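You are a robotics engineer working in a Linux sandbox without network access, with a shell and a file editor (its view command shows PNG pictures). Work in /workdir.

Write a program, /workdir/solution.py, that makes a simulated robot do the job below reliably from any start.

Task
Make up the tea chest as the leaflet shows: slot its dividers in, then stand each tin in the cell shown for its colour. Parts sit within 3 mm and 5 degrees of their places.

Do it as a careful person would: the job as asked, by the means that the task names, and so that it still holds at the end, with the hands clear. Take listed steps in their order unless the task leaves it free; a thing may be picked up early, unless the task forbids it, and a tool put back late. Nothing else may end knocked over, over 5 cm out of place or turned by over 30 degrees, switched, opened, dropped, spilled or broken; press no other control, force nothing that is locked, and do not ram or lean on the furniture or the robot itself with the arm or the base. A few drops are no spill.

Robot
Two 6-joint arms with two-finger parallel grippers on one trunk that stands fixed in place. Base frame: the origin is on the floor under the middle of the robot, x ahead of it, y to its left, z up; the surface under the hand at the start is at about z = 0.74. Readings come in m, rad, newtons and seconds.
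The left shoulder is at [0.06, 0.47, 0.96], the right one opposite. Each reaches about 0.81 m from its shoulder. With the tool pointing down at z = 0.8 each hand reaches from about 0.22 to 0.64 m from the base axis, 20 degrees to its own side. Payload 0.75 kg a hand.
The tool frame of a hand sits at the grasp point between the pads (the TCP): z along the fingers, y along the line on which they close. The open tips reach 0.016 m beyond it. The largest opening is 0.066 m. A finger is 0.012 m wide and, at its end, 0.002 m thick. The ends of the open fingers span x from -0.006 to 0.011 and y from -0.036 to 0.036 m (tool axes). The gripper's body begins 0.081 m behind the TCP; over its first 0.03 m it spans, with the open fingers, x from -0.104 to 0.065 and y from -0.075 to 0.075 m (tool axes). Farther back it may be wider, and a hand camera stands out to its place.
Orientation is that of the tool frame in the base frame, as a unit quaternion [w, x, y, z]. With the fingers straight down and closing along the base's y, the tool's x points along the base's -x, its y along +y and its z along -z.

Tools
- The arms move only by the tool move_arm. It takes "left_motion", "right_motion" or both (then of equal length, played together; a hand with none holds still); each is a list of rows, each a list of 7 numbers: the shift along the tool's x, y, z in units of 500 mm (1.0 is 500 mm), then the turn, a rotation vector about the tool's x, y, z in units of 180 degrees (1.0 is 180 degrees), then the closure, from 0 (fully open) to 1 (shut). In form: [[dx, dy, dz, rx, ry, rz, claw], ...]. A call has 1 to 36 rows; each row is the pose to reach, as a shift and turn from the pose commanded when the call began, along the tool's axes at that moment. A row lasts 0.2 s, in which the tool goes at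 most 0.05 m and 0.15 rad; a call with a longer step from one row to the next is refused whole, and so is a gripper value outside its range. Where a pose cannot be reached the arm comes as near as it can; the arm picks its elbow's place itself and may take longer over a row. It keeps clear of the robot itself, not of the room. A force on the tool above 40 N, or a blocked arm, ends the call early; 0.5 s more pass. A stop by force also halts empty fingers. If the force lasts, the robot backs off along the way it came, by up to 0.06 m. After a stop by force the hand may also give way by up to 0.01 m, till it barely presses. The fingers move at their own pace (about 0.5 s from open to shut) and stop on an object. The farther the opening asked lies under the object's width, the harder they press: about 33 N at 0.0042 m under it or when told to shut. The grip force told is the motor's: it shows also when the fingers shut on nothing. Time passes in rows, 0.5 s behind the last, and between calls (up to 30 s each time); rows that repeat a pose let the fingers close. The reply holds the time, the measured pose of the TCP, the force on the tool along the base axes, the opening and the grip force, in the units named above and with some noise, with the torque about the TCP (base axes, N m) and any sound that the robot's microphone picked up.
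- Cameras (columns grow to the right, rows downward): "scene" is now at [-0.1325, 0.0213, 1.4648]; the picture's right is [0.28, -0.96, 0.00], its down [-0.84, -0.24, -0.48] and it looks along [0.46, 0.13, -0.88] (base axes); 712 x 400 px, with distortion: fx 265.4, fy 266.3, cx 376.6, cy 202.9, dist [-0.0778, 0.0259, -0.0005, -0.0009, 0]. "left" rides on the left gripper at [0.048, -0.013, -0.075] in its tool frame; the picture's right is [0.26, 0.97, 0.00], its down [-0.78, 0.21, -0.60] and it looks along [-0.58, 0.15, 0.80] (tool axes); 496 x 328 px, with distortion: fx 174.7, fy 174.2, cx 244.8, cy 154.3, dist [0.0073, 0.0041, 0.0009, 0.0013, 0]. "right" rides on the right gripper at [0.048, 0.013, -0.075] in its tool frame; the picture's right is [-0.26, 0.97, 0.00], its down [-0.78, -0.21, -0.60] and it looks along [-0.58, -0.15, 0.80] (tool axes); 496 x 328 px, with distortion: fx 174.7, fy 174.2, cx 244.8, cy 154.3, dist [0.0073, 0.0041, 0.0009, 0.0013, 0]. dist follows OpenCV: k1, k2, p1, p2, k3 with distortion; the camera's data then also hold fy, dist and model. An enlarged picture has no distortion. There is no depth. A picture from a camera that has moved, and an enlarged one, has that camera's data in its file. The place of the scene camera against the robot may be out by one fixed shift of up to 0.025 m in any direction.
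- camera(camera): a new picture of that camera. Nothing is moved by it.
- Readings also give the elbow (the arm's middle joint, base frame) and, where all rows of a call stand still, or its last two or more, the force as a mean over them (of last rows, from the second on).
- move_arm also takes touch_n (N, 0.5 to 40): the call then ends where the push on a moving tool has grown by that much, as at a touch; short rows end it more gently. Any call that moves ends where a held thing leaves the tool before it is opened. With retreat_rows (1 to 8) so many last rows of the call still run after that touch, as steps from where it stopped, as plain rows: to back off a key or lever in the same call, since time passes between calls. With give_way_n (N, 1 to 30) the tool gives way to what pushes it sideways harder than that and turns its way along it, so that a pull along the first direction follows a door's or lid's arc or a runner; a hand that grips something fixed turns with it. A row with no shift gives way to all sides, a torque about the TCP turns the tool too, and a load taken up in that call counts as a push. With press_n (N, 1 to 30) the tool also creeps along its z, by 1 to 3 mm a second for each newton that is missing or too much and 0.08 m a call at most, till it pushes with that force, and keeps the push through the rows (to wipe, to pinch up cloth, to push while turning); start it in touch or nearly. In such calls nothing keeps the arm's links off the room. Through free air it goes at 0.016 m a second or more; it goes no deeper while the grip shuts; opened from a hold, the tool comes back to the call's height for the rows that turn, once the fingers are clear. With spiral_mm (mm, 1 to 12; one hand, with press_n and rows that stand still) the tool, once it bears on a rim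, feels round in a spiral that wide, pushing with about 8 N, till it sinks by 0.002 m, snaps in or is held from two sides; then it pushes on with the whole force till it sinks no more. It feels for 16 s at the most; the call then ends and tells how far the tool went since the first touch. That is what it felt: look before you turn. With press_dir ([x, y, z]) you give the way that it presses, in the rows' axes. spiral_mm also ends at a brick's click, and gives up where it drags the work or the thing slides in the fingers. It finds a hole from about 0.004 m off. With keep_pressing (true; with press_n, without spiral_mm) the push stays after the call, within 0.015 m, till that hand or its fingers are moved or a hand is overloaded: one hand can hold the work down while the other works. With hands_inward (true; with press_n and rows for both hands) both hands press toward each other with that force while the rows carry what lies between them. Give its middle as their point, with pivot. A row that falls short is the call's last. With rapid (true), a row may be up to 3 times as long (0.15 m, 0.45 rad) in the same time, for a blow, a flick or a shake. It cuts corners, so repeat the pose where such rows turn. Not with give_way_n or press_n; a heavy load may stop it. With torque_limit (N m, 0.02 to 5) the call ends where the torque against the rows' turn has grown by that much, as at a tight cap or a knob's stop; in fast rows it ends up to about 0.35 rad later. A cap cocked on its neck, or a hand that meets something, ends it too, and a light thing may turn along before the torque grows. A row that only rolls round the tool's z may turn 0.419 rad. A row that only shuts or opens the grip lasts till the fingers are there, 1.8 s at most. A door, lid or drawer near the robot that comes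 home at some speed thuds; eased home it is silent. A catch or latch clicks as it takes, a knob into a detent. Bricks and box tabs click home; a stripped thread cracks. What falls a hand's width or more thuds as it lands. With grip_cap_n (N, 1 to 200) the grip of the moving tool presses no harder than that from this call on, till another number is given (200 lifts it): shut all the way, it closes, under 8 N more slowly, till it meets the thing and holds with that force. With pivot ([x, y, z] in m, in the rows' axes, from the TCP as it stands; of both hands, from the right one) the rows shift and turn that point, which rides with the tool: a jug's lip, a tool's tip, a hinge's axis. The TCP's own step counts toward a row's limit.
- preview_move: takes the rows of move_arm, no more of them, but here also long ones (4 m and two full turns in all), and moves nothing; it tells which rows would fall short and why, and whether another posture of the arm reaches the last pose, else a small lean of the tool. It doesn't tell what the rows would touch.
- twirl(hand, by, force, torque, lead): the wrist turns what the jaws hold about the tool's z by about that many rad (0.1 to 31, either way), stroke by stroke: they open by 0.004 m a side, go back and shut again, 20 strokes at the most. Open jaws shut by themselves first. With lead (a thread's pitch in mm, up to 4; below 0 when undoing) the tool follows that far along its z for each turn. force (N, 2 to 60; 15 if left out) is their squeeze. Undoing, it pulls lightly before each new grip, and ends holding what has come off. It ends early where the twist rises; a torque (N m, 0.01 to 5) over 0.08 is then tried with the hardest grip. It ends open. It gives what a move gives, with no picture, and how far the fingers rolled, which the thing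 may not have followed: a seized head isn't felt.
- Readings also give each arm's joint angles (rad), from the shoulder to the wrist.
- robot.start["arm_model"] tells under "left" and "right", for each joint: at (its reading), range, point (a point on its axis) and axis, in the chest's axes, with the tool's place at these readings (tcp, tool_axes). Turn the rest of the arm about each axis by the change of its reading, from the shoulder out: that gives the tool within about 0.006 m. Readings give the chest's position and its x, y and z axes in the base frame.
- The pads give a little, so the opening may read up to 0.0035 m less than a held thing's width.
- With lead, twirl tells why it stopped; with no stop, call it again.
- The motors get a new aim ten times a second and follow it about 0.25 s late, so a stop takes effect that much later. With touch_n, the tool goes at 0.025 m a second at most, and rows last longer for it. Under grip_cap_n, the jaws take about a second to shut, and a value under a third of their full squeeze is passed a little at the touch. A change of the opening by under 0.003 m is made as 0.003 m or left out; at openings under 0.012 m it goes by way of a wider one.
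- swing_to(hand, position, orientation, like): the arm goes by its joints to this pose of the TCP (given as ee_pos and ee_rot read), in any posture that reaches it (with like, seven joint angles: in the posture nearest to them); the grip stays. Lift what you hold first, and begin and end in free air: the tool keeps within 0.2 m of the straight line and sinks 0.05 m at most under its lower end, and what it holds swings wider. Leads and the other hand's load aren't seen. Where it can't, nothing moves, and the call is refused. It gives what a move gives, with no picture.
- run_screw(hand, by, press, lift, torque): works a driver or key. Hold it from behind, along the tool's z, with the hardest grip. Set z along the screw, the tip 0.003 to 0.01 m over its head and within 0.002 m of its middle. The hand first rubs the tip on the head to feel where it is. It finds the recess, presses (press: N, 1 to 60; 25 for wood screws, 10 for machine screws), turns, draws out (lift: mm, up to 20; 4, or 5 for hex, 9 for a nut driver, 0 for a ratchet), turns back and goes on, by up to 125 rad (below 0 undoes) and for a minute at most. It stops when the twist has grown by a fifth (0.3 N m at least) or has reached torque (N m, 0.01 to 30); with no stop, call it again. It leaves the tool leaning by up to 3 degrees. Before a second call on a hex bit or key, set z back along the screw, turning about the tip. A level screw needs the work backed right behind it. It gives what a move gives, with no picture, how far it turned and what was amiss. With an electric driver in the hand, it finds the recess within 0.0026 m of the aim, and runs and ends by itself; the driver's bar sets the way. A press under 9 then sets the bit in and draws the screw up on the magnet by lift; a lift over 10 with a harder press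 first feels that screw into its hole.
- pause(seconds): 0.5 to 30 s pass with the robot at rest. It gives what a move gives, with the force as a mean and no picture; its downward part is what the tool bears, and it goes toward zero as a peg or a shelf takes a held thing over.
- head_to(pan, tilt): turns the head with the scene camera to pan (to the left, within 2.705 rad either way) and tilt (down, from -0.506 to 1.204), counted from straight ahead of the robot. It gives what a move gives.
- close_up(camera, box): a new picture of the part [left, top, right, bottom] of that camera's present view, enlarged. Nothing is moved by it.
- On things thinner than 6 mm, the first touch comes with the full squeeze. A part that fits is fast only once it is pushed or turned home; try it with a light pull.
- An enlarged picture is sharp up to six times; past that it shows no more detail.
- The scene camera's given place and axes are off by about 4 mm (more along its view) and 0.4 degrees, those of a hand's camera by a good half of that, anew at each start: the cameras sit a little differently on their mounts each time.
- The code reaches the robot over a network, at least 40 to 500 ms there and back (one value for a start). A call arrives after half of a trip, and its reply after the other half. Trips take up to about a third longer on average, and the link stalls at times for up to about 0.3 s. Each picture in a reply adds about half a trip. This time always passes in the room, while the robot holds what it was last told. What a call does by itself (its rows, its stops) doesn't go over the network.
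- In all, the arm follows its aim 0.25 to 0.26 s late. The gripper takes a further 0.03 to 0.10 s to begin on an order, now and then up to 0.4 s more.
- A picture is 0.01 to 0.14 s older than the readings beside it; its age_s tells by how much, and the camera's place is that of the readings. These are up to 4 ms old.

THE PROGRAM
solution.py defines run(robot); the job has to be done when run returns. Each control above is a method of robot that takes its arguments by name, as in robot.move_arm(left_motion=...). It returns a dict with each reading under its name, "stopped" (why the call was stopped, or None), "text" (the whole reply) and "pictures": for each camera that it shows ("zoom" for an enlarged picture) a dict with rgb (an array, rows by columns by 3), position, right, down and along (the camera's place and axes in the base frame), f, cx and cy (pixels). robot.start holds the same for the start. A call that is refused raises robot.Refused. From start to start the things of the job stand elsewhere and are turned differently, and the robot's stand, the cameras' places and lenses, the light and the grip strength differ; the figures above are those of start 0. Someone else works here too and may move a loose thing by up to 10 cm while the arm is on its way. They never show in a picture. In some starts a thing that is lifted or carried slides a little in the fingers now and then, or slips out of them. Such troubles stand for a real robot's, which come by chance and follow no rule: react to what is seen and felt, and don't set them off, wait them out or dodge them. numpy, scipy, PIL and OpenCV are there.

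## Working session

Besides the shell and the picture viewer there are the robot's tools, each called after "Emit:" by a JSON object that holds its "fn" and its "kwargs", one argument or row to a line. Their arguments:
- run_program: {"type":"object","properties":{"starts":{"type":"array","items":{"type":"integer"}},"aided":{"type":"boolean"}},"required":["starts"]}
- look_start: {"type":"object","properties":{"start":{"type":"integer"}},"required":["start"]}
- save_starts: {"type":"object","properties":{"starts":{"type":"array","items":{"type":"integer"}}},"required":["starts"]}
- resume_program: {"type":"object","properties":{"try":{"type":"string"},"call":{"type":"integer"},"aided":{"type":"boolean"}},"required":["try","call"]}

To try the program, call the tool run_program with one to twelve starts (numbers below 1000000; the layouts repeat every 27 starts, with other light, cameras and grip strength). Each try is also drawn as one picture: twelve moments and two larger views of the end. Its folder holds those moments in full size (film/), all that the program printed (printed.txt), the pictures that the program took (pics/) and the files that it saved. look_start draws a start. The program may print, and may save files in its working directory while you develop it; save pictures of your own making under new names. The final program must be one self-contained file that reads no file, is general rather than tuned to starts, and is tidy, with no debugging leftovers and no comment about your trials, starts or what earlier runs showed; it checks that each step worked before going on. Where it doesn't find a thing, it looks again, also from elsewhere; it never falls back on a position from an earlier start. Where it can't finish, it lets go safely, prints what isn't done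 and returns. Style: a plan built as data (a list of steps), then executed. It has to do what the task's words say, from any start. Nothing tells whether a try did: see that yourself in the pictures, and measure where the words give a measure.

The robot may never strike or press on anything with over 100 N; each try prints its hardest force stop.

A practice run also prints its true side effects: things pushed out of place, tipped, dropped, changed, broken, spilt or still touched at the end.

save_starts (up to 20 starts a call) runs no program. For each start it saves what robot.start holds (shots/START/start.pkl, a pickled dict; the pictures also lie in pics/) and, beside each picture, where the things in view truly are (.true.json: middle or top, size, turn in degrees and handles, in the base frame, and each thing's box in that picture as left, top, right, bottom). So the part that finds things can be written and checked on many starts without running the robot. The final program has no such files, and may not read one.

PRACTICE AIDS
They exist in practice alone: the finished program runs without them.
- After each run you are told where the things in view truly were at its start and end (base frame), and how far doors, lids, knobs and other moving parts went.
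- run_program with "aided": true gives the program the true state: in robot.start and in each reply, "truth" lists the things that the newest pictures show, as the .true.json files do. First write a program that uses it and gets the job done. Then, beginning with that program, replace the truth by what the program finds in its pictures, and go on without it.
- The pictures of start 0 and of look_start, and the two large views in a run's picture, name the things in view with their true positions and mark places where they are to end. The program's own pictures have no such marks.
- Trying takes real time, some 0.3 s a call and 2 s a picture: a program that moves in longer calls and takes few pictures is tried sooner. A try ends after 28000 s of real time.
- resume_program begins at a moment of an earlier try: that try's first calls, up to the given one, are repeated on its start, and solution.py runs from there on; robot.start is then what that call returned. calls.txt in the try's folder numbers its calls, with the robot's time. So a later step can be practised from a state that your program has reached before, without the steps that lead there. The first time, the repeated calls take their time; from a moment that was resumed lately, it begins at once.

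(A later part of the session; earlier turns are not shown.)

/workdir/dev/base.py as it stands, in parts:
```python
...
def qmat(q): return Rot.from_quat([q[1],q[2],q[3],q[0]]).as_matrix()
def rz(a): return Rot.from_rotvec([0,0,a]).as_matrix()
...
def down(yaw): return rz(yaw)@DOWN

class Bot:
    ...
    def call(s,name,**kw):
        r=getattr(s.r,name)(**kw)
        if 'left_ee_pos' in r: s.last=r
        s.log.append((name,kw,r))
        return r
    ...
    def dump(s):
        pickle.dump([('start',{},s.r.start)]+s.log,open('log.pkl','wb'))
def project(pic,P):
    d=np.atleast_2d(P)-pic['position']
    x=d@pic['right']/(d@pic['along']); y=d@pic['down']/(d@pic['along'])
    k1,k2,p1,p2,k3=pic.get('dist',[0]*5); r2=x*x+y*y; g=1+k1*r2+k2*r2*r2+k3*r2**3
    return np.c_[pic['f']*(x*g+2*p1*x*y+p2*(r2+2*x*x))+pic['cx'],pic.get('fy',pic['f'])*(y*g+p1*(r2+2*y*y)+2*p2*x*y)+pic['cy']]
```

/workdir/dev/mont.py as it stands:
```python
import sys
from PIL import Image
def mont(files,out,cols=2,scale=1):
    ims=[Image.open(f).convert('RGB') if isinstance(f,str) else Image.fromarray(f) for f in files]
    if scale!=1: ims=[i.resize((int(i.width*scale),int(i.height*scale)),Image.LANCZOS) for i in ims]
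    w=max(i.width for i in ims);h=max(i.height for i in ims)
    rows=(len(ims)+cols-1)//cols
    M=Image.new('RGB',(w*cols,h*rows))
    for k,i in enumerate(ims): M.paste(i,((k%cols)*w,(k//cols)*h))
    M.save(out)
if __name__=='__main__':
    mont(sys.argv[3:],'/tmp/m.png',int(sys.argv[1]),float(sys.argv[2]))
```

View /tmp/m.png

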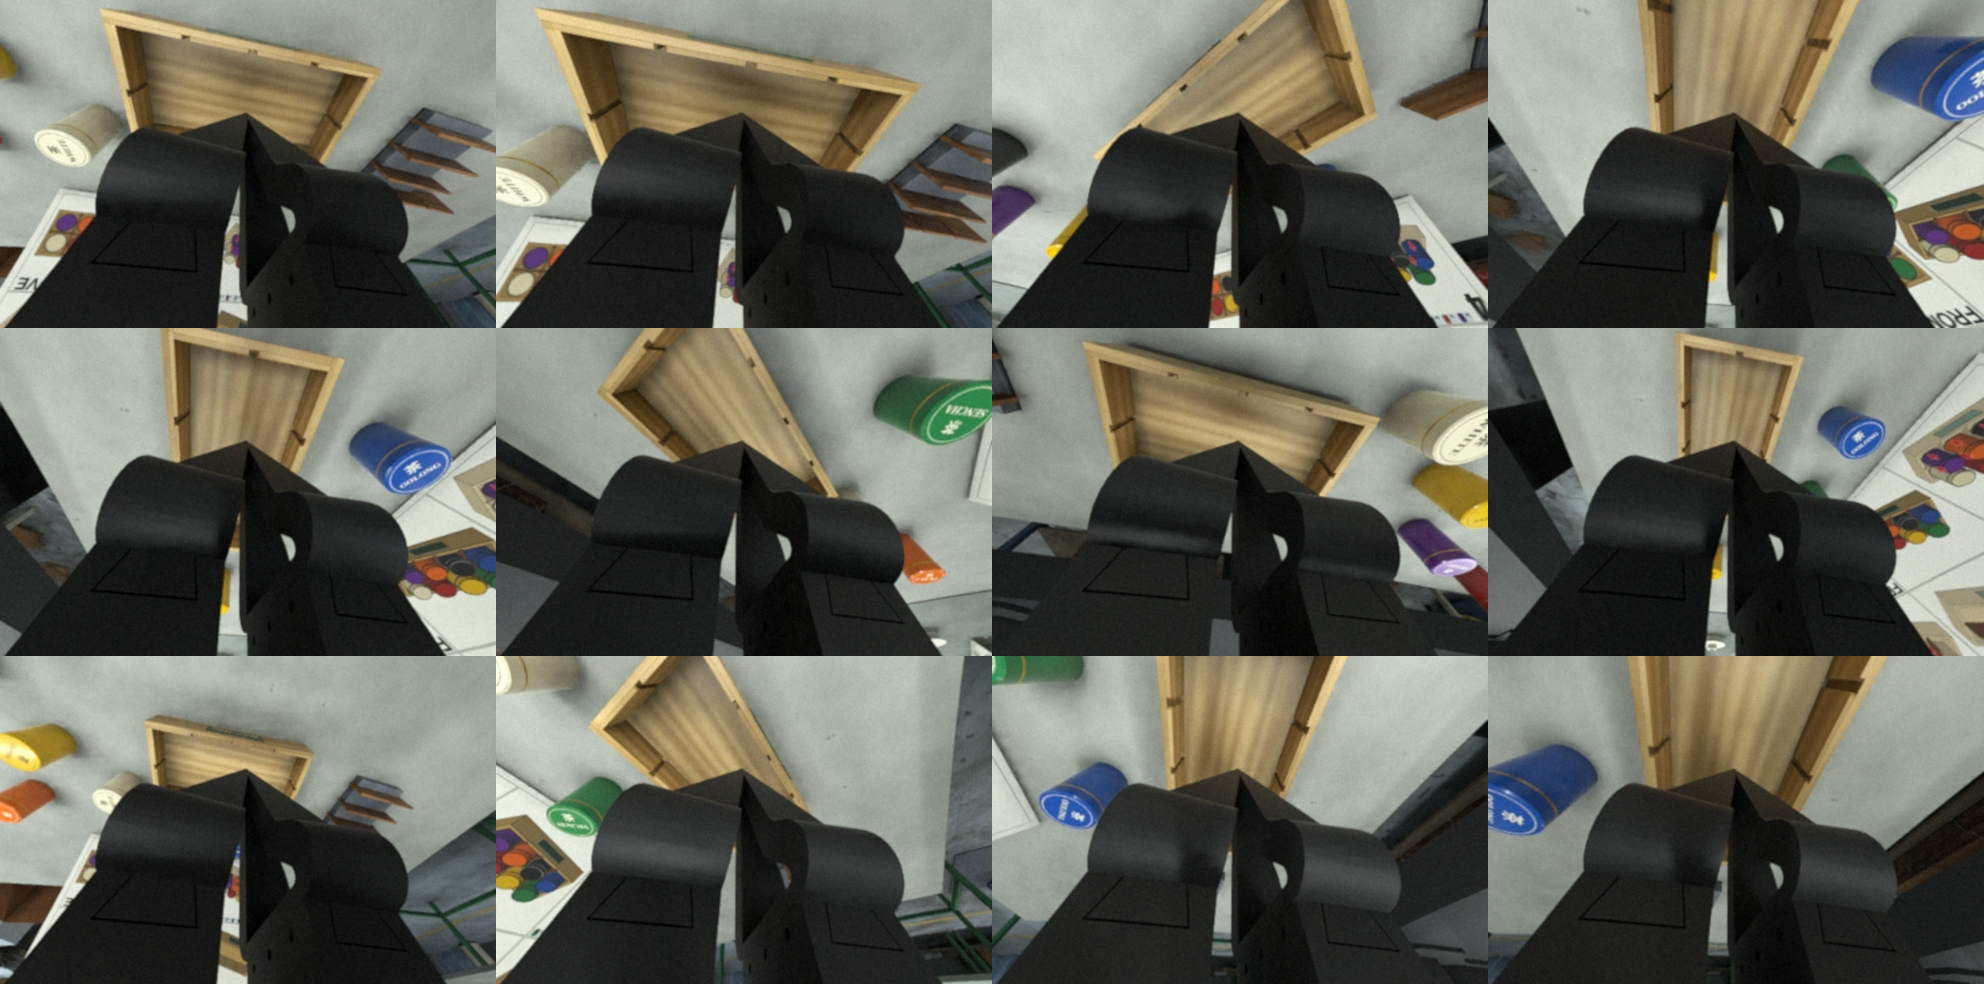

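```bash
cd /workdir; cat > dev/kin.py <<'E'
import numpy as np
from scipy.spatial.transform import Rotation as Rot
class Arm:
    def __init__(s,m,chest=(0,0,0.96)):
        keep=[i for i,a in enumerate(m['axis']) if np.linalg.norm(a)>0.5]
        s.keep=keep
        s.at=np.array(m['at'])[keep]; s.lim=np.array(m['range'])[keep]
        s.pt=np.array(m['point'])[keep]+chest; s.ax=np.array(m['axis'])[keep]; s.ax/=np.linalg.norm(s.ax,axis=1)[:,None]
        s.tcp=np.array(m['tcp'])+chest; s.R=Rot.from_matrix(np.array(m['tool_axes']).T).as_matrix()
    def fk(s,q,full=False):
        R=np.eye(3);t=np.zeros(3);P=[];A=[]
        for i in range(6):
            p=R@s.pt[i]+t;a=R@s.ax[i];P.append(p);A.append(a)
            Q=Rot.from_rotvec(a*(q[i]-s.at[i])).as_matrix()
            R=Q@R;t=Q@(t-p)+p
        p=R@s.tcp+t
        if full:
            P=np.array(P);A=np.array(A)
            return p,R@s.R,np.r_[np.cross(A,p-P).T,A.T],P,A
        return p,R@s.R
    def ik(s,p,R,q):
        q=np.array(q,float)
        for _ in range(30):
            p0,R0,J,_,_=s.fk(q,True)
            e=np.r_[p-p0,Rot.from_matrix(R@R0.T).as_rotvec()]
            if np.abs(e).max()<1e-7: break
            q+=np.linalg.solve(J.T@J+1e-8*np.eye(6),J.T@e).clip(-.4,.4)
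        return q
E
cat > /tmp/a.py <<'E'
import pickle,sys,glob
sys.path.insert(0,'dev')
from base import *
from kin import *
np.set_printoptions(precision=1,suppress=True,linewidth=200)
L=pickle.load(open('runs/006_start2/log.pkl','rb'))
st=L[0][2]; A=Arm(st['arm_model']['left'])
pc=np.array(st['left_ee_pos']);Rc=qmat(st['left_ee_rot'])
k=0
for n,kw,r in L[1:]:
    if n=='move_arm' and 'left_motion' in kw:
        row=np.array(kw['left_motion'][-1]); pc=pc+Rc@row[:3]*.5; Rc=Rc@Rot.from_rotvec(row[3:6]*np.pi).as_matrix()
        q=np.array(r['left_joint angles'])[A.keep]; qc=A.ik(pc,Rc,q); qm=A.ik(np.array(r['left_ee_pos']),qmat(r['left_ee_rot']),q)
        if k==14: q0=qc
        if k<14: print(k,'err mrad',(qc-q)*1000,'fk',(qm-q)*1000,'pos',(pc-r['left_ee_pos'])*1000,r['left_wrist_force'])
        elif k<14+72: print(k,'cmd',(qc-q0)*1000,'meas',(q-q0)*1000,'err',(qc-q)*1000,r['left_wrist_force'])
        k+=1
E
python3 /tmp/a.py
```

```text
0 err mrad [  5.9   6.6 -12.9   1.1  -4.1   4. ] fk [-0.1 -1.7  2.   0.4 -2.3 -0. ] pos [ 0.9 -4.7  0.5] [-6.9, 5.5, -3.0]
1 err mrad [  4.7   1.3  16.5   3.3 -10.   -1.8] fk [-0.8  0.1 -1.3 -0.7  1.7  0.3] pos [-4.7 -0.4 -5.6] [2.2, -0.7, 1.7]
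2 err mrad [ -7.    7.1   9.2   4.7  -2.6 -12.1] fk [ 0.1  0.5 -1.6  1.2  1.7 -1.3] pos [-1.   4.5 -6.1] [0.4, -0.4, 1.7]
3 err mrad [ -5.1 -21.3  10.1   2.7  -2.2  -6.2] fk [-0.1  0.7 -0.5  0.9 -0.  -2.1] pos [0.7 2.1 7.6] [5.5, -4.9, -2.6]
4 err mrad [ 4.7  1.7 -1.9  1.1 -6.2 -7.9] fk [ 0.2 -0.3  0.4  0.4 -0.9 -0.5] pos [-0.3 -2.9 -0.4] [-7.2, 5.2, 0.5]
5 err mrad [ -0.3 -20.8  11.   -1.5  -3.5  -9.1] fk [ 0.8  0.2  0.8 -0.2 -0.2 -0.5] pos [-0.   0.9  7.2] [6.6, -5.3, -1.6]
6 err mrad [ 7.3  2.9 -4.3 -2.5 -4.3 -4.7] fk [-0.  -0.8 -0.3  0.4  0.6  0.6] pos [-0.3 -3.7 -0.7] [-6.6, 5.6, -0.7]
7 err mrad [ 7.  -0.2  2.6 -0.6 -9.6 -7.5] fk [ 1.   0.9 -1.9 -0.8  1.5  0.5] pos [-1.1 -3.2 -0.7] [-6.6, 5.9, -0.8]
8 err mrad [ -4.6 -16.9   5.3   0.1   3.1   5.4] fk [-0.5  0.7  0.8  0.9  0.  -0.1] pos [0.2 2.4 7. ] [6.6, -4.1, -0.5]
9 err mrad [  5.1 -16.9   7.2  -2.2   2.3   2.1] fk [-0.  -0.8  0.4 -0.8 -1.7 -0.7] pos [-3.2  0.3  5.2] [5.5, -5.2, 0.8]
10 err mrad [-6.7  2.9 -4.2  1.6 -5.4  5.9] fk [-0.4 -0.9  2.1  0.1 -1.5 -0.6] pos [ 3.7  0.5 -0.1] [-6.5, 4.6, -0.3]
11 err mrad [-6.7 -1.2  3.6 -0.5 -9.6  4. ] fk [-0.1  0.4 -0.7 -0.4  1.6 -0.6] pos [ 3.1  1.9 -0.4] [-7.1, 5.9, -0.4]
12 err mrad [ -0.3 -27.3  23.7  -2.  -18.7  -5.5] fk [ 1.3  0.7 -1.5  0.4  1.4  0.4] pos [0.4 1.3 7.4] [7.4, -5.4, -1.6]
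13 err mrad [  2.5 -22.    3.6  -3.8  -4.1  -6. ] fk [-0.8 -0.6  0.5  0.3 -0.8  0.5] pos [ 0.9 -1.8  9.9] [4.1, -2.5, -2.0]
14 cmd [0. 0. 0. 0. 0. 0.] meas [-3.7 24.6 -8.3  3.8  4.3  4.8] err [  3.7 -24.6   8.3  -3.8  -4.3  -4.8] [5.7, -3.9, -1.9]
15 cmd [ 1.2 -2.6  4.7 -0.  -2.1  1.2] meas [-3.7 18.6 -3.3  3.8 -0.7  4.8] err [  4.9 -21.2   8.1  -3.8  -1.4  -3.5] [7.9, -6.6, -0.9]
16 cmd [ 2.5 -5.2  9.5 -0.1 -4.2  2.5] meas [-3.7 18.6 -3.3  3.8 -0.7  4.8] err [  6.2 -23.9  12.8  -3.9  -3.5  -2.3] [6.6, -5.2, -0.1]
17 cmd [ 3.7 -7.8 14.2 -0.1 -6.3  3.8] meas [-3.7 15.6  3.7  3.8 -3.7  4.8] err [  7.4 -23.5  10.5  -3.9  -2.6  -1. ] [8.1, -4.7, -0.8]
18 cmd [  5.  -10.4  18.8  -0.1  -8.4   5. ] meas [-1.7 11.6  5.7  3.8 -3.7  4.8] err [  6.7 -22.1  13.2  -3.9  -4.6   0.3] [7.5, -5.5, -1.6]
19 cmd [  6.2 -13.   23.5  -0.2 -10.5   6.3] meas [-1.7 10.6 12.7  3.8 -5.7  4.8] err [  7.9 -23.6  10.8  -4.   -4.7   1.5] [7.0, -6.5, -1.8]
20 cmd [  5.  -10.4  18.8  -0.1  -8.4   5. ] meas [-0.7  8.6 12.7  3.8 -5.7  4.8] err [  5.7 -19.1   6.2  -3.9  -2.6   0.3] [5.2, -3.3, -2.1]
21 cmd [ 3.7 -7.8 14.2 -0.1 -6.3  3.8] meas [-0.7  8.6 12.7  3.8 -5.7  4.8] err [  4.4 -16.5   1.5  -3.9  -0.6  -1. ] [3.6, -2.5, -1.4]
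22 cmd [ 2.5 -5.2  9.5 -0.1 -4.2  2.5] meas [-0.7  8.6 12.7  3.8 -2.7  4.8] err [  3.2 -13.9  -3.2  -3.9  -1.5  -2.3] [-2.4, 2.0, -1.6]
23 cmd [ 1.2 -2.6  4.7 -0.  -2.1  1.2] meas [-0.7  8.6 12.7  3.8 -2.7  4.8] err [  1.9 -11.2  -7.9  -3.8   0.6  -3.5] [-1.6, 1.9, -1.4]
24 cmd [ 0.  0. -0. -0.  0.  0.] meas [-0.7  8.6  7.7  3.8 -0.7  4.8] err [ 0.7 -8.6 -7.7 -3.8  0.7 -4.8] [-3.8, 2.7, -1.5]
25 cmd [-1.2  2.6 -4.8  0.   2.1 -1.2] meas [-0.7  8.6  3.7  3.8  3.3  4.8] err [-0.5 -6.  -8.4 -3.8 -1.1 -6. ] [-3.4, 3.6, -1.4]
26 cmd [-2.5  5.3 -9.6  0.1  4.3 -2.5] meas [-0.7  8.6 -1.3  3.8  4.3  3.8] err [-1.7 -3.3 -8.2 -3.7  0.  -6.2] [-4.4, 4.4, -1.3]
27 cmd [ -3.7   7.9 -14.4   0.1   6.4  -3.7] meas [-0.7  8.6 -5.3  3.8  4.3  1.8] err [-3.  -0.7 -9.  -3.7  2.2 -5.5] [-6.4, 4.5, -0.6]
28 cmd [ -4.9  10.6 -19.2   0.1   8.6  -5. ] meas [ -0.7   8.6 -13.3   3.8  10.3   1.8] err [-4.2  2.  -5.9 -3.7 -1.7 -6.7] [-4.6, 4.5, -0.7]
29 cmd [ -6.1  13.3 -24.1   0.2  10.8  -6.2] meas [ -0.7   8.6 -17.3   3.8  10.3  -0.2] err [-5.4  4.7 -6.7 -3.6  0.5 -5.9] [-6.5, 4.8, 0.3]
30 cmd [ -7.3  16.  -28.9   0.2  12.9  -7.4] meas [ -0.7  11.6 -24.3   3.8  13.3  -0.2] err [-6.6  4.4 -4.6 -3.6 -0.3 -7.2] [-6.5, 4.7, 0.2]
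31 cmd [ -8.5  18.7 -33.8   0.2  15.2  -8.6] meas [ -1.7  13.6 -25.3   3.8  15.3  -2.2] err [-6.8  5.1 -8.5 -3.6 -0.1 -6.4] [-6.4, 5.1, -0.5]
32 cmd [ -7.3  16.  -28.9   0.2  12.9  -7.4] meas [ -1.7  15.6 -29.3   3.8  17.3  -2.2] err [-5.6  0.4  0.4 -3.6 -4.3 -5.2] [-2.1, 1.8, 0.7]
33 cmd [ -6.1  13.3 -24.1   0.2  10.8  -6.2] meas [ -1.7  15.6 -29.3   3.8  15.3  -2.2] err [-4.4 -2.3  5.3 -3.6 -4.5 -3.9] [-0.4, -0.3, 1.1]
34 cmd [ -4.9  10.6 -19.2   0.1   8.6  -5. ] meas [ -1.7  15.6 -29.3   3.8  13.3  -2.2] err [-3.2 -5.  10.1 -3.7 -4.7 -2.7] [2.8, -1.3, 0.8]
35 cmd [ -3.7   7.9 -14.4   0.1   6.4  -3.7] meas [ -1.7  15.6 -25.3   3.8  10.3  -2.2] err [-2.  -7.7 11.  -3.7 -3.8 -1.5] [3.4, -3.5, 0.8]
36 cmd [-2.5  5.3 -9.6  0.1  4.3 -2.5] meas [ -1.7  15.6 -24.3   3.8   8.3  -2.2] err [ -0.7 -10.3  14.8  -3.7  -4.   -0.2] [3.7, -3.5, -0.1]
37 cmd [-1.2  2.6 -4.8  0.   2.1 -1.2] meas [ -1.7  15.6 -19.3   3.8   6.3  -2.2] err [  0.5 -13.   14.6  -3.8  -4.1   1. ] [4.0, -4.3, -0.5]
38 cmd [-2.8  0.6 -1.1  0.1  0.5 -2.8] meas [ -1.7  15.6 -15.3   3.8   6.3  -2.2] err [ -1.1 -15.   14.3  -3.7  -5.8  -0.6] [5.9, -4.5, -0.3]
39 cmd [-4.4 -1.5  2.6  0.1 -1.2 -4.4] meas [ -1.7  15.6 -10.3   3.8   3.3  -2.2] err [ -2.7 -17.1  13.   -3.7  -4.4  -2.2] [5.9, -5.0, -1.6]
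40 cmd [-6.  -3.5  6.3  0.1 -2.8 -6. ] meas [-3.7 15.6 -8.3  3.8  3.3 -2.2] err [ -2.3 -19.1  14.7  -3.7  -6.1  -3.8] [5.9, -4.4, -0.4]
41 cmd [-7.6 -5.5 10.   0.2 -4.4 -7.6] meas [-3.7 15.6 -3.3  3.8  1.3 -2.2] err [ -3.9 -21.2  13.3  -3.6  -5.7  -5.4] [6.5, -4.8, -1.1]
42 cmd [-9.2 -7.6 13.6  0.2 -6.1 -9.2] meas [-3.7 15.6  3.7  3.8 -2.7 -3.2] err [ -5.4 -23.2  10.   -3.6  -3.3  -6. ] [6.8, -5.4, -2.1]
43 cmd [-10.8  -9.6  17.2   0.3  -7.7 -10.8] meas [-3.7 11.6  8.7  1.8 -3.7 -3.2] err [ -7.  -21.2   8.6  -1.5  -3.9  -7.6] [6.8, -5.8, -1.6]
44 cmd [-9.2 -7.6 13.6  0.2 -6.1 -9.2] meas [-3.7 11.6  8.7  1.8 -5.7 -3.2] err [ -5.4 -19.2   5.   -1.6  -0.3  -6. ] [3.1, -3.7, -2.2]
45 cmd [-7.6 -5.5 10.   0.2 -4.4 -7.6] meas [-3.7 11.6  8.7  1.8 -5.7 -3.2] err [ -3.9 -17.2   1.3  -1.6   1.3  -4.4] [3.1, -2.1, -2.2]
46 cmd [-6.  -3.5  6.3  0.1 -2.8 -6. ] meas [-5.7 10.6  8.7  1.8 -3.7 -3.2] err [ -0.3 -14.1  -2.3  -1.7   0.9  -2.8] [1.1, -0.8, -2.3]
47 cmd [-4.4 -1.5  2.6  0.1 -1.2 -4.4] meas [-5.7 10.6  8.7  1.8 -2.7 -3.2] err [  1.3 -12.1  -6.   -1.7   1.6  -1.2] [-1.4, 1.2, -2.3]
48 cmd [-2.8  0.6 -1.1  0.1  0.5 -2.8] meas [-5.7 10.6  3.7  1.8  3.3 -3.2] err [  2.9 -10.   -4.7  -1.7  -2.8   0.4] [-2.9, 2.6, -1.4]
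49 cmd [-1.2  2.6 -4.8  0.   2.1 -1.2] meas [-3.7 10.6  3.7  1.8  3.3 -3.2] err [ 2.5 -8.  -8.4 -1.8 -1.1  2. ] [-1.5, 2.2, -1.5]
50 cmd [ 0.3  4.7 -8.5 -0.   3.8  0.3] meas [-3.7 10.6  0.7  1.8  3.3 -3.2] err [ 4.1 -5.9 -9.1 -1.8  0.5  3.6] [-4.0, 3.7, -1.1]
51 cmd [  1.9   6.8 -12.2  -0.    5.5   1.9] meas [-3.7 10.6 -6.3  1.8  8.3 -2.2] err [ 5.6 -3.8 -5.9 -1.8 -2.8  4.2] [-3.8, 3.2, -1.4]
52 cmd [  3.5   8.9 -16.   -0.1   7.2   3.5] meas [-3.7 10.6 -8.3  1.8  8.3 -0.2] err [ 7.2 -1.8 -7.7 -1.9 -1.1  3.7] [-2.4, 2.9, -1.0]
53 cmd [  5.   11.  -19.8  -0.1   8.8   5.1] meas [ -1.7  10.6 -10.3   1.8   8.3   1.8] err [ 6.8  0.3 -9.5 -1.9  0.6  3.3] [-5.0, 5.5, -1.6]
54 cmd [  6.6  13.1 -23.6  -0.1  10.6   6.6] meas [ -1.7  10.6 -20.3   1.8  13.3   1.8] err [ 8.3  2.4 -3.3 -1.9 -2.7  4.9] [-6.0, 5.9, -0.4]
55 cmd [  8.2  15.2 -27.4  -0.2  12.3   8.2] meas [ -0.7  10.6 -20.3   1.8  13.3   3.8] err [ 8.9  4.6 -7.1 -2.  -1.   4.4] [-4.9, 4.3, 0.2]
56 cmd [  6.6  13.1 -23.6  -0.1  10.6   6.6] meas [ -0.7  10.6 -20.3   1.8  13.3   3.8] err [ 7.3  2.4 -3.3 -1.9 -2.7  2.9] [-4.5, 4.0, -0.7]
57 cmd [  5.   11.  -19.8  -0.1   8.8   5.1] meas [ -0.7  10.6 -20.3   1.8  13.3   3.8] err [ 5.8  0.3  0.5 -1.9 -4.4  1.3] [-3.0, 2.6, 0.0]
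58 cmd [  3.5   8.9 -16.   -0.1   7.2   3.5] meas [ -0.7  11.6 -22.3   1.8  13.3   3.8] err [ 4.2 -2.8  6.3 -1.9 -6.1 -0.3] [-1.0, 0.5, 0.5]
59 cmd [  1.9   6.8 -12.2  -0.    5.5   1.9] meas [ -0.7  11.6 -22.3   1.8  10.3   3.8] err [ 2.6 -4.8 10.1 -1.8 -4.8 -1.8] [2.1, -2.3, 1.8]
60 cmd [ 0.3  4.7 -8.5 -0.   3.8  0.3] meas [ -0.7  11.6 -20.3   1.8  10.3   3.8] err [ 1.1 -6.9 11.9 -1.8 -6.5 -3.4] [2.2, -2.0, 1.2]
61 cmd [-1.2  2.6 -4.8  0.   2.1 -1.2] meas [ -0.7  11.6 -17.3   1.8   6.3   3.8] err [-0.5 -9.  12.6 -1.8 -4.1 -5. ] [5.0, -2.9, 0.6]
62 cmd [-1.2  4.  -3.6  0.  -0.4 -1.2] meas [ -0.7  11.6 -15.3   1.8   3.3   3.8] err [-0.5 -7.6 11.7 -1.8 -3.6 -5. ] [3.6, -3.2, 1.2]
63 cmd [-1.2  5.4 -2.5  0.  -2.9 -1.2] meas [ -0.7  11.6 -13.3   1.8   1.3   3.8] err [-0.5 -6.3 10.9 -1.8 -4.1 -5. ] [2.9, -3.5, 1.5]
64 cmd [-1.2  6.7 -1.4  0.  -5.4 -1.2] meas [ -0.7  11.6 -13.3   1.8   1.3   3.8] err [-0.5 -4.9 12.  -1.8 -6.6 -5. ] [1.9, -1.4, 1.3]
65 cmd [-1.2  8.1 -0.3  0.  -7.8 -1.2] meas [ -0.7  11.6 -13.3   1.8  -2.7   3.8] err [-0.5 -3.5 13.1 -1.8 -5.1 -5. ] [3.4, -2.5, 1.2]
66 cmd [ -1.3   9.5   0.8   0.  -10.3  -1.2] meas [ -0.7  11.6 -12.3   1.8  -3.7   3.8] err [-0.5 -2.1 13.2 -1.8 -6.6 -5. ] [2.2, -1.2, 0.4]
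67 cmd [ -1.3  10.9   1.9   0.  -12.8  -1.2] meas [-0.7 11.6 -8.3  1.8 -9.7  3.8] err [-0.5 -0.7 10.3 -1.8 -3.1 -5. ] [1.6, -2.5, 1.6]
68 cmd [ -1.3   9.5   0.8   0.  -10.3  -1.2] meas [-0.7 11.6 -8.3  1.8 -9.7  3.8] err [-0.5 -2.1  9.2 -1.8 -0.6 -5. ] [-0.9, -0.2, 0.7]
69 cmd [-1.2  8.1 -0.3  0.  -7.8 -1.2] meas [-0.7 11.6 -8.3  1.8 -7.7  3.8] err [-0.5 -3.5  8.1 -1.8 -0.1 -5. ] [-1.1, -0.5, 0.4]
70 cmd [-1.2  6.7 -1.4  0.  -5.4 -1.2] meas [-0.7 11.6 -8.3  1.8 -5.7  3.8] err [-0.5 -4.9  7.  -1.8  0.4 -5. ] [1.2, -1.1, 0.7]
71 cmd [-1.2  5.4 -2.5  0.  -2.9 -1.2] meas [-0.7 11.6 -6.3  1.8 -2.7  3.8] err [-0.5 -6.3  3.9 -1.8 -0.1 -5. ] [-0.1, 0.9, -0.3]
72 cmd [-1.2  4.  -3.6  0.  -0.4 -1.2] meas [-0.7 11.6 -6.3  1.8  1.3  3.8] err [-0.5 -7.6  2.7 -1.8 -1.6 -5. ] [-1.7, 1.5, -0.7]
73 cmd [-1.2  2.6 -4.8  0.   2.1 -1.2] meas [-0.7 11.6 -6.3  1.8  3.3  3.8] err [-0.5 -9.   1.6 -1.8 -1.1 -5. ] [-1.3, 0.9, 0.0]
74 cmd [-1.2  1.3 -5.9  0.   4.6 -1.2] meas [-0.7 11.6 -8.3  1.8  4.3  3.8] err [ -0.5 -10.3   2.4  -1.8   0.4  -5. ] [-1.4, -0.2, -0.4]
75 cmd [-1.2 -0.1 -7.1  0.   7.1 -1.2] meas [-0.7 11.6 -8.3  1.8  6.3  3.8] err [ -0.5 -11.7   1.3  -1.8   0.9  -5. ] [-0.9, 0.7, -1.6]
76 cmd [-1.2 -1.4 -8.3  0.   9.7 -1.2] meas [-0.7 11.6 -8.3  1.8  8.3  3.8] err [ -0.5 -13.    0.1  -1.8   1.4  -5. ] [0.5, 0.0, -1.6]
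77 cmd [-1.2 -2.7 -9.5  0.  12.2 -1.2] meas [-0.7 10.6 -8.3  1.8 10.3  3.8] err [ -0.5 -13.3  -1.1  -1.8   1.9  -5. ] [1.0, -0.5, -1.0]
78 cmd [ -1.2  -4.  -10.7   0.   14.7  -1.2] meas [-0.7 10.6 -8.3  1.8 15.3  3.8] err [ -0.5 -14.7  -2.3  -1.8  -0.5  -5. ] [0.0, 1.2, -1.7]
79 cmd [ -1.2  -5.3 -11.9   0.   17.2  -1.2] meas [-0.7 10.6 -8.3  1.8 18.3  3.8] err [ -0.5 -16.   -3.6  -1.8  -1.   -5. ] [-1.2, 1.0, -1.8]
80 cmd [ -1.2  -4.  -10.7   0.   14.7  -1.2] meas [ -0.7  10.6 -10.3   1.8  18.3   3.8] err [ -0.5 -14.7  -0.3  -1.8  -3.5  -5. ] [-0.3, 0.1, -1.3]
81 cmd [-1.2 -2.7 -9.5  0.  12.2 -1.2] meas [ -0.7  10.6 -10.3   1.8  17.3   3.8] err [ -0.5 -13.3   0.9  -1.8  -5.1  -5. ] [-0.7, 1.4, -0.9]
82 cmd [-1.2 -1.4 -8.3  0.   9.7 -1.2] meas [ -0.7  10.6 -10.3   1.8  13.3   3.8] err [ -0.5 -12.    2.1  -1.8  -3.6  -5. ] [-0.9, 0.7, -0.9]
83 cmd [-1.2 -0.1 -7.1  0.   7.1 -1.2] meas [ -0.7  10.6 -10.3   1.8  11.3   3.8] err [ -0.5 -10.7   3.3  -1.8  -4.1  -5. ] [-0.6, 0.5, 0.0]
84 cmd [-1.2  1.3 -5.9  0.   4.6 -1.2] meas [ -0.7  10.6 -10.3   1.8   8.3   3.8] err [-0.5 -9.3  4.4 -1.8 -3.6 -5. ] [2.4, -2.3, -0.4]
85 cmd [-1.2  2.6 -4.8  0.   2.1 -1.2] meas [ -0.7  10.6 -10.3   1.8   6.3   1.8] err [-0.5 -8.   5.6 -1.8 -4.1 -3. ] [-0.6, -0.2, 0.1]
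```

```bash
cd /workdir
cat > dev/fit0.py <<'E'
import numpy as np, cv2
from scipy.spatial.transform import Rotation as Rot
from scipy.ndimage import map_coordinates
class View:
    def __init__(s,pic):
        s.rgb=pic['rgb']; s.p=np.array(pic['position'],float)
        s.R=Rot.from_matrix(np.c_[pic['right'],pic['down'],pic['along']]).as_matrix()
        s.f=np.array([pic['f'],pic.get('fy',pic['f'])]); s.c=np.array([pic['cx'],pic['cy']]); s.k=np.array(pic.get('dist',[0]*5),float)
        s.img=np.log(cv2.GaussianBlur(s.rgb.astype(np.float32),(0,0),0.7)+20)
        s.h,s.w=s.rgb.shape[:2]
    def px(s,C):
        z=np.maximum(C[...,2],1e-3);x=C[...,0]/z;y=C[...,1]/z
        k1,k2,p1,p2,_=s.k;r2=np.minimum(x*x+y*y,4);g=1+k1*r2+k2*r2*r2
        return np.stack([x*g+2*p1*x*y+p2*(r2+2*x*x),y*g+p1*(r2+2*y*y)+2*p2*x*y],-1)*s.f+s.c
    def cam(s,P): return (P-s.p)@s.R
    def proj(s,P): return s.px(s.cam(np.asarray(P,float)))
def chest_model(g):
    L,W,H,F,t,d,gw,pitch=[g[k] for k in 'L W H F t d gw pitch'.split()]
    a,b=L/2,W/2; ai,bi=a-t,b-t
    E=[]
    def loop(a,b,z,tag):
        c=[(-a,-b,z),(a,-b,z),(a,b,z),(-a,b,z)]
        for i in range(4): E.append((c[i],c[(i+1)%4],tag))
    loop(a,b,H,'top'); loop(a,b,0,'bot'); 
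    boxes=[((-a,-b,0),(a,b,F))]
    for s in(-1,1):
        boxes.append(((-a,min(s*b,s*(bi+d)),0),(a,max(s*b,s*(bi+d)),H)))
        boxes.append(((min(s*a,s*(ai+d)),-b,0),(max(s*a,s*(ai+d)),b,H)))
        xs=[-ai]+[k*pitch+e*gw/2 for k in(-1,0,1) for e in(-1,1)]+[ai]
        for x0,x1 in zip(xs[::2],xs[1::2]):
            boxes.append(((x0,min(s*bi,s*(bi+d)),0),(x1,max(s*bi,s*(bi+d)),H)))
            E.append(((x0+.002,s*bi,H),(x1-.002,s*bi,H),'in'));E.append(((x0+.002,s*bi,F),(x1-.002,s*bi,F),'floor'))
        for x in xs[1:-1]: E.append(((x,s*bi,F+.002),(x,s*bi,H-.004),'gr'))
        for x in(-pitch,0,pitch): E.append(((x-.0015,s*(bi+d),H),(x+.0015,s*(bi+d),H),'gb'))
        E.append(((s*(ai+d),-.0015,H),(s*(ai+d),.0015,H),'gb'))
        for y0,y1 in((-bi,-gw/2),(gw/2,bi)):
            boxes.append(((min(s*ai,s*(ai+d)),y0,0),(max(s*ai,s*(ai+d)),y1,H)))
            E.append(((s*ai,y0+.002,H),(s*ai,y1-.002,H),'in'));E.append(((s*ai,y0+.002,F),(s*ai,y1-.002,F),'floor'))
        for y in(-gw/2,gw/2): E.append(((s*ai,y,F+.002),(s*ai,y,H-.004),'gr'))
        for e in(-1,1): E.append(((s*a,e*b,0),(s*a,e*b,H),'cor'))
    return E,np.array(boxes)
G0=dict(L=.224,W=.118,H=.0465,F=.006,t=.008,d=.003,gw=.005,pitch=.053)
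def sample(E,ns=None,step=.003):
    P=[];D=[];T=[];N=[]
    for i,(a,b,tag) in enumerate(E):
        a=np.array(a);b=np.array(b);l=np.linalg.norm(b-a);n=ns[i] if ns else max(2,int(l/step));N.append(n)
        u=(np.arange(n)+.5)/n
        P.append(a+u[:,None]*(b-a));D.append(np.tile((b-a)/l,(n,1)));T+=[tag]*n
    return np.vstack(P),np.vstack(D),np.array(T),N
def hidden(P,eye,boxes,eps=.0002):
    d=eye-P; d=np.where(np.abs(d)<1e-9,1e-9,d)
    lo=(boxes[None,:,0]+eps-P[:,None])/d[:,None];hi=(boxes[None,:,1]-eps-P[:,None])/d[:,None]
    t0=np.minimum(lo,hi).max(2);t1=np.maximum(lo,hi).min(2)
    return ((t0<t1)&(t1>0)&(t0<1)).any(1)
def profiles(v,uv,n,rng,st=.5):
    s=np.arange(-rng,rng+st/2,st)
    t=np.c_[-n[:,1],n[:,0]]
    acc=0
    for o in(-1,0,1):
        xy=(uv+o*t)[:,None]+s[None,:,None]*n[:,None]
        acc=acc+cv2.remap(v.img,xy[...,0].astype(np.float32),xy[...,1].astype(np.float32),cv2.INTER_LINEAR,borderMode=cv2.BORDER_REPLICATE)/3
    return s,acc
def match(v,R,p,P,D,boxes,rng):
    W=P@R.T+p; uv=v.proj(W); t=v.proj(W+1e-3*D@R.T)-uv; t/=np.linalg.norm(t,axis=1)[:,None]+1e-12;n=np.c_[-t[:,1],t[:,0]]
    ok=~hidden(P,R.T@(v.p-p),boxes)&(uv>3).all(1)&(uv[:,0]<v.w-4)&(uv[:,1]<v.h-4)&(v.cam(W)[:,2]>.02)
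    s,pr=profiles(v,uv,n,rng+1)
    ok&=pr.max(2).min(1)>np.log(62)
    g=np.linalg.norm(pr[:,2:]-pr[:,:-2],axis=2);s=s[1:-1]
    pk=(g[:,1:-1]>g[:,:-2])&(g[:,1:-1]>=g[:,2:])
    sc=np.where(pk,np.minimum(g[:,1:-1],.25)*np.exp(-.5*(s[1:-1]/(rng*.6))**2),0)
    k=sc.argmax(1)+1;i=np.arange(len(k))
    a,b,c=g[i,k-1],g[i,k],g[i,k+1]
    off=s[k]+.5*(.5*(a-c)/np.minimum(a-2*b+c,-1e-9)).clip(-1,1)
    ok&=(b>.04)&(sc.max(1)>0)
    return ok,uv,n,off,b
def fit(v,R,p,P,D,boxes,rngs=(14,10,7,5,3,3,2.5)):
    for rng in rngs:
        ok,uv,n,off,st=match(v,R,p,P,D,boxes,rng)
        tgt=(uv+off[:,None]*n)[ok];nn=n[ok];Q=P[ok]
        for it in range(4):
            W=Q@R.T+p;u=v.proj(W);r=((tgt-u)*nn).sum(1)
            J=np.array([((v.proj(W+(1e-5*e if k<3 else np.cross(1e-5*e,W-p)))-u)*nn).sum(1)/1e-5 for k,e in enumerate(np.r_[np.eye(3),np.eye(3)])]).T
            w=np.minimum(st[ok],.2)/(1+(r/(rng*.2))**2)
            x=np.linalg.solve(J.T@(J*w[:,None])+np.diag([1e4]*3+[1e2]*3),J.T@(w*r))
            p=p+x[:3];R=Rot.from_rotvec(x[3:]).as_matrix()@R
    return R,p,dict(ok=ok,tgt=tgt,n=nn,r=r,w=w,uv=uv)
def draw(v,uv,col=(0,255,0),sc=2,im=None):
    if im is None: im=cv2.resize(v.rgb,None,fx=sc,fy=sc,interpolation=cv2.INTER_CUBIC)
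    for u in uv:
        if np.abs(u).max()<3000: cv2.circle(im,(int(((u[0]+.5)*sc-.5)*8),int(((u[1]+.5)*sc-.5)*8)),8,col,-1,cv2.LINE_AA,3)
    return im
E
cat > /tmp/a.py <<'E'
import pickle,sys,glob
sys.path.insert(0,'dev')
from base import *
from fit0 import *
from mont import mont
np.set_printoptions(precision=2,suppress=True,linewidth=200)
L=pickle.load(open('runs/006_start2/log.pkl','rb'))
E,B=chest_model(G0);P,D,T,N=sample(E)
R0=rz(np.radians(-89));p0=np.array([.457,.156,.74])
ims=[];res=[]
for n,kw,r in L:
    if n=='move_arm': last=r
    if n=='camera':
        v=View(r['pictures']['left'])
        best=None
        for k in range(25):
            dR=Rot.from_rotvec(np.random.randn(3)*.03*(k>0)).as_matrix()
            try: R,p,i=fit(v,dR@R0,v.p+dR@(p0-v.p),P,D,B)
            except Exception as e: continue
            s=(np.abs(i['r'])<.5).sum()
            if best is None or s>best[0]: best=(s,R,p,i)
        s,R,p,i=best
        Rc=R0@R.T; pc=p0+Rc@(v.p-p)
        print(s,len(i['r']),'rot',np.degrees(Rot.from_matrix(Rc).as_rotvec()),'in cam',np.degrees(v.R.T@Rot.from_matrix(Rc).as_rotvec()),'campos',(pc-v.p)*1000, 'tcp',(p0+Rc@(last['left_ee_pos']-p)-last['left_ee_pos'])*1000)
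        res.append((R,p))
        ims.append(draw(v,v.proj(P[i['ok']]@R.T+p))[:400])
pickle.dump(res,open('/tmp/res.pkl','wb'))
mont(ims[:6],'/tmp/m.png',2)
E
time python3 /tmp/a.py
```

```text
416 515 rot [ 2.18  0.05 -3.71] in cam [-0.48 -0.56  4.24] campos [ 1.48  2.32 -0.6 ] tcp [ 2.25  1.98 -0.15]
330 469 rot [ 1.6  -0.03 -3.92] in cam [-0.42 -1.11  4.06] campos [ 1.04  4.18 -0.86] tcp [ 1.92  2.95 -0.49]
264 350 rot [ 0.99 -0.11 -3.87] in cam [ 0.42 -1.48  3.69] campos [4.31 3.   0.58] tcp [2.84 1.61 0.24]
212 278 rot [ 1.42  0.1  -3.76] in cam [ 1.38 -2.04  3.18] campos [ 5.02 -2.08  0.76] tcp [ 1.84 -1.   -0.41]
245 333 rot [ 0.55 -0.35 -3.85] in cam [ 0.48 -1.9   3.38] campos [ 3.92  0.26 -0.01] tcp [ 1.24  0.28 -0.4 ]
320 419 rot [ 1.49  0.57 -3.67] in cam [ 0.93 -3.23  2.18] campos [ 3.47 -5.68 -0.23] tcp [ 0.19 -1.94 -0.99]
356 465 rot [ 1.58  0.42 -3.66] in cam [ 0.08 -3.5   1.96] campos [-0.75 -6.62 -0.5 ] tcp [-2.02 -1.5  -0.46]
313 407 rot [ 0.76 -0.6  -3.68] in cam [ 0.61 -1.59  3.41] campos [2.86 0.9  0.55] tcp [0.66 1.23 0.04]
318 440 rot [ 1.67  0.94 -3.49] in cam [ 0.46 -0.59  3.91] campos [6.43 4.83 1.95] tcp [6.03 4.15 1.58]
290 442 rot [ 1.96  1.86 -3.84] in cam [-0.76 -0.22  4.63] campos [2.38 3.71 3.75] tcp [2.93 4.58 4.45]
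234 323 rot [ 1.52 -0.71 -3.69] in cam [-1.3  -3.07  2.31] campos [-7.78  1.28 -1.27] tcp [-3.64  3.97 -0.08]
162 248 rot [ 1.57  0.15 -3.78] in cam [-1.59 -2.5   2.83] campos [-5.17  0.34 -1.87] tcp [-2.07  3.2  -0.46]
308 502 rot [ 1.81 -0.01 -3.72] in cam [-0.41 -0.86  4.03] campos [ 1.23  3.77 -0.74] tcp [ 2.03  2.92 -0.35]
317 481 rot [ 0.08 -1.25 -3.69] in cam [-1.17 -2.44  2.8 ] campos [-1.82  8.85  1.56] tcp [0.49 5.73 2.67]
317 523 rot [ 1.74 -0.66 -3.76] in cam [-1.04 -1.07  3.92] campos [-0.55  4.3  -1.54] tcp [ 1.12  3.32 -0.59]
310 514 rot [ 1.61 -0.88 -3.81] in cam [-1.2  -1.27  3.85] campos [-0.96  4.68 -1.54] tcp [ 0.96  3.4  -0.43]
364 485 rot [ 1.97 -0.39 -3.74] in cam [-0.86 -0.82  4.07] campos [ 0.39  3.12 -0.98] tcp [ 1.75  2.46 -0.2 ]
309 490 rot [ 1.78 -0.69 -3.77] in cam [-1.1  -1.06  3.94] campos [-0.33  3.9  -1.39] tcp [ 1.4   2.95 -0.4 ]
real	0m36.093s
user	0m35.840s
sys	0m0.181s
```

View /tmp/m.png

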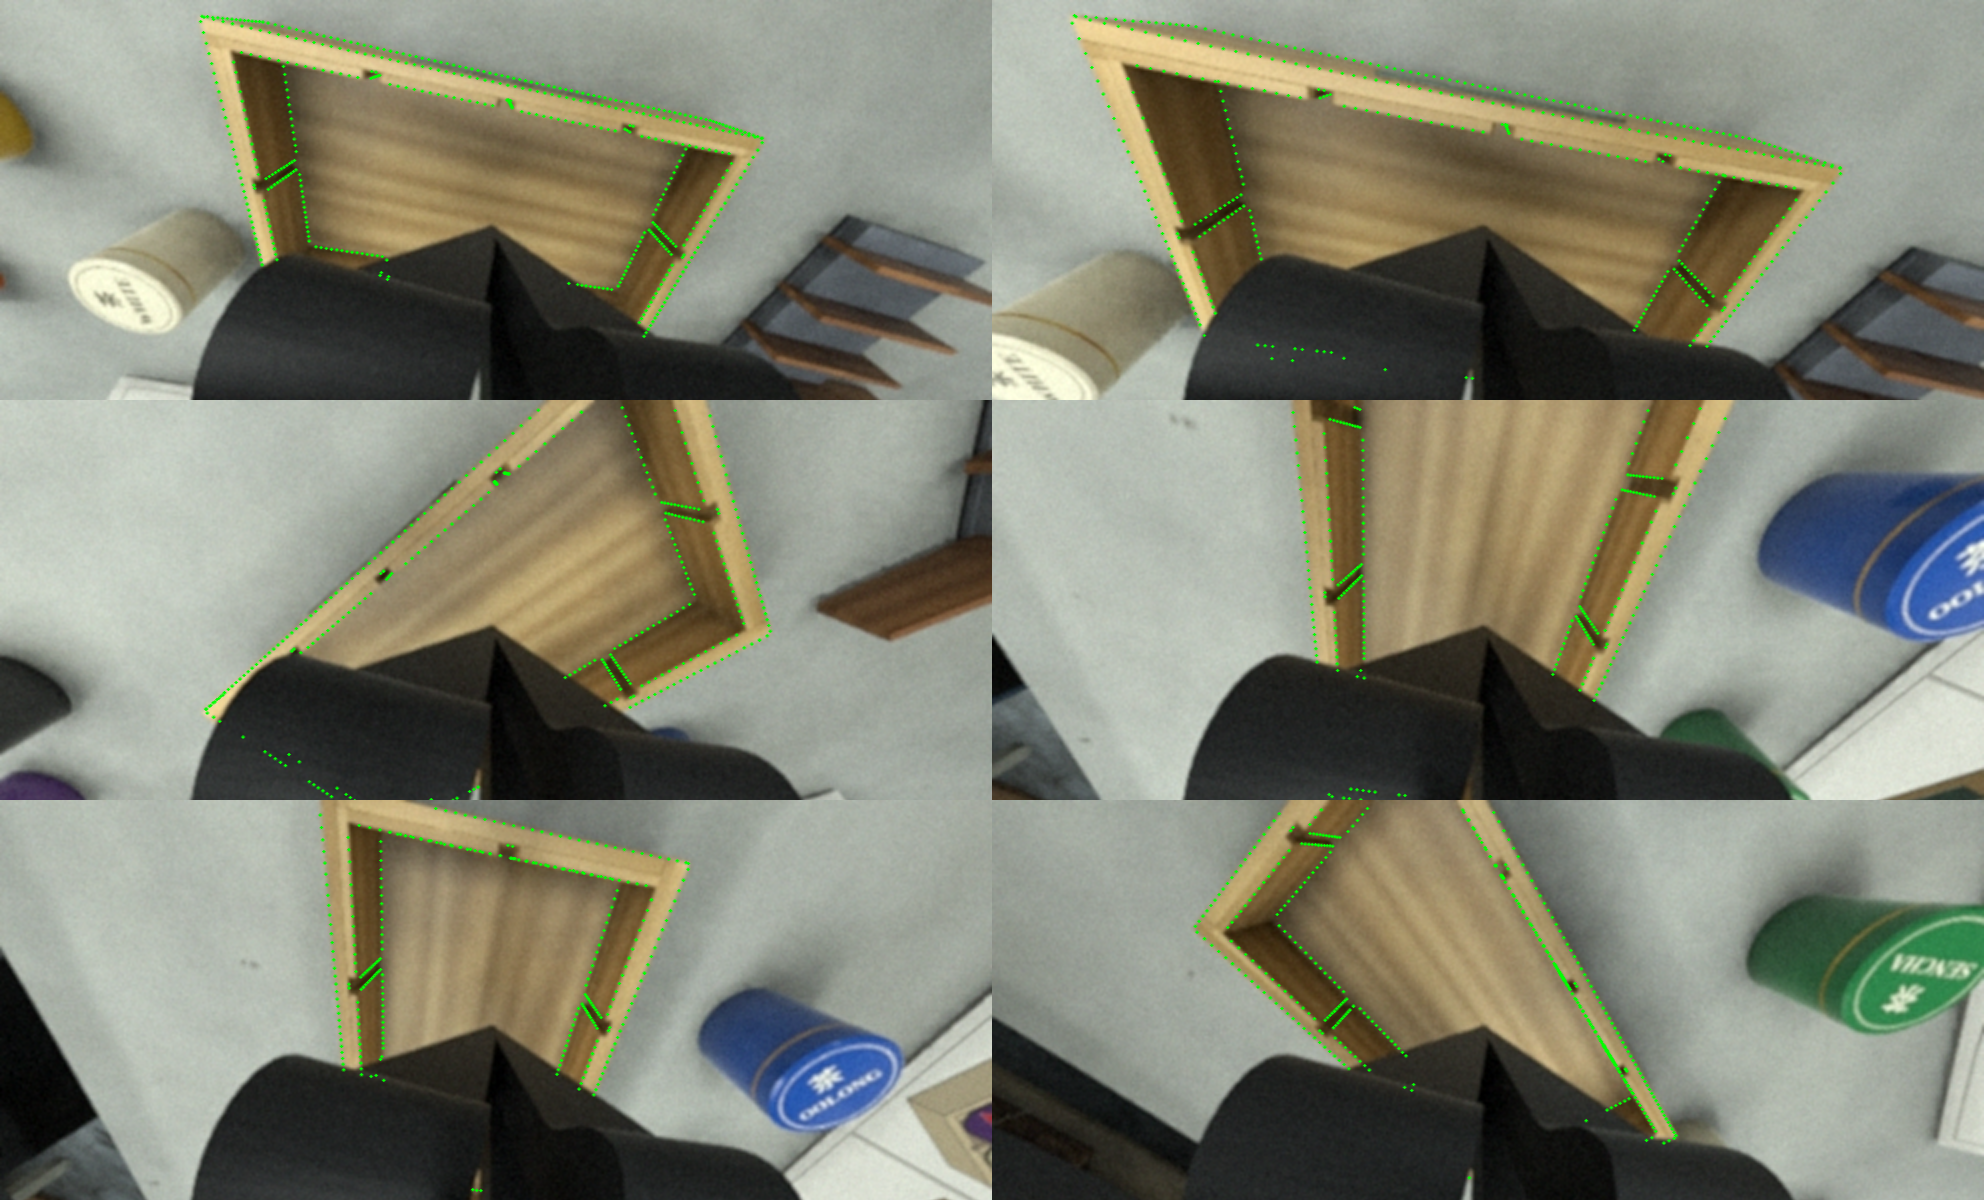

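```bash
cd /workdir; cat >> dev/base.py <<'E'
def ry(a): return Rot.from_rotvec([0,a,0]).as_matrix()
def rx(a): return Rot.from_rotvec([a,0,0]).as_matrix()
def zoom_at(b,cam,pic,P,z):
    u,v=project(pic,P)[0]; H,W=pic['rgb'].shape[:2]; w=W/2/z; h=H/2/z
    u=np.clip(u,w,W-w);v=np.clip(v,h,H-h)
    return b.call('close_up',camera=cam,box=[int(u-w),int(v-h),int(u+w),int(v+h)])
class Bot2(Bot):
    def __init__(s,robot):
        super().__init__(robot); s.cmd={h:Bot.pose(s,h) for h in('left','right')}
    def pose(s,h): return s.cmd[h]
    def go(s,h,p,R,*a,**k):
        r=super().go(h,p,R,*a,**k); s.cmd[h]=(np.array(p,float),R); return r
E
cat > dev/e4.py <<'E'
def run(robot):
    b=Bot2(robot)
    T={t['name']:t for t in robot.start['truth']}
    r=b.go('right',[0.25,-0.55,1.08],down(0.0))
    r=b.call('head_to',pan=0.2,tilt=0.9)
    c=np.array([.457,.156,.74]);Rc=rz(np.radians(-89))
    C=rz(np.radians(3.7))
    b.go('left',[c[0]-0.03,c[1],1.0],down(0.0))
    # groove views
    for p,loc in [(c+[0,0,.085],[0,.051,.0465]),(c+[-.02,0,.085],[0,-.051,.0465]),(c+[0.04,0,.085],[0,.051,.0465])]:
        b.go('left',p,C@down(0),hold=2)
        pic=b.call('camera',camera='left')['pictures']['left']
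        zoom_at(b,'left',pic,c+Rc@loc,5)
    b.go('left',c+[0.0,-.05,.095],C@down(0),hold=2)
    b.go('left',c+[0.02,-.1,.11],C@down(-.9),hold=2)
    pic=b.call('camera',camera='left')['pictures']['left']
    zoom_at(b,'left',pic,np.array([.524,-.012,.78]),2)
    b.go('left',c+[0.0,0,.15],C@down(0),hold=2)
    d=np.array(T['long divider']['centre']); yaw=np.radians(-95)
    b.go('left',d+[-.03,0,.07],C@down(0),hold=2)
    pic=b.call('camera',camera='left')['pictures']['left']
    zoom_at(b,'left',pic,d+[0,0,.01],4)
    b.go('left',d+[0,0,.07],C@down(yaw),claw=.5,hold=2)
    b.call('camera',camera='left')
    b.go('left',d+[-.002,-.003,.02],C@down(yaw),hold=2,step=.015)
    b.call('camera',camera='left')
    r=b.go('left',d+[-.002,-.003,.02],C@down(yaw),claw=1,hold=4); print(r['text'])
    b.call('camera',camera='left')
    r=b.go('left',d+[-.002,-.003,.12],C@down(yaw),step=.015,hold=1); print(r['text'])
    b.call('camera',camera='left')
    b.go('left',c+[-.002,-.003,.13],C@down(np.radians(-89)),hold=1)
    b.call('camera',camera='left')
    b.go('left',c+[-.002,-.003,.097],C@down(np.radians(-89)),hold=1,step=.01)
    b.call('camera',camera='left')
    b.call('close_up',camera='left',box=[122,0,370,164])
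    pic=b.call('camera',camera='scene')['pictures']['scene']
    zoom_at(b,'scene',pic,c+[0,0,.06],6)
    b.dump()
E
cat dev/base.py dev/e4.py > solution.py
```

```text
(no output)
```

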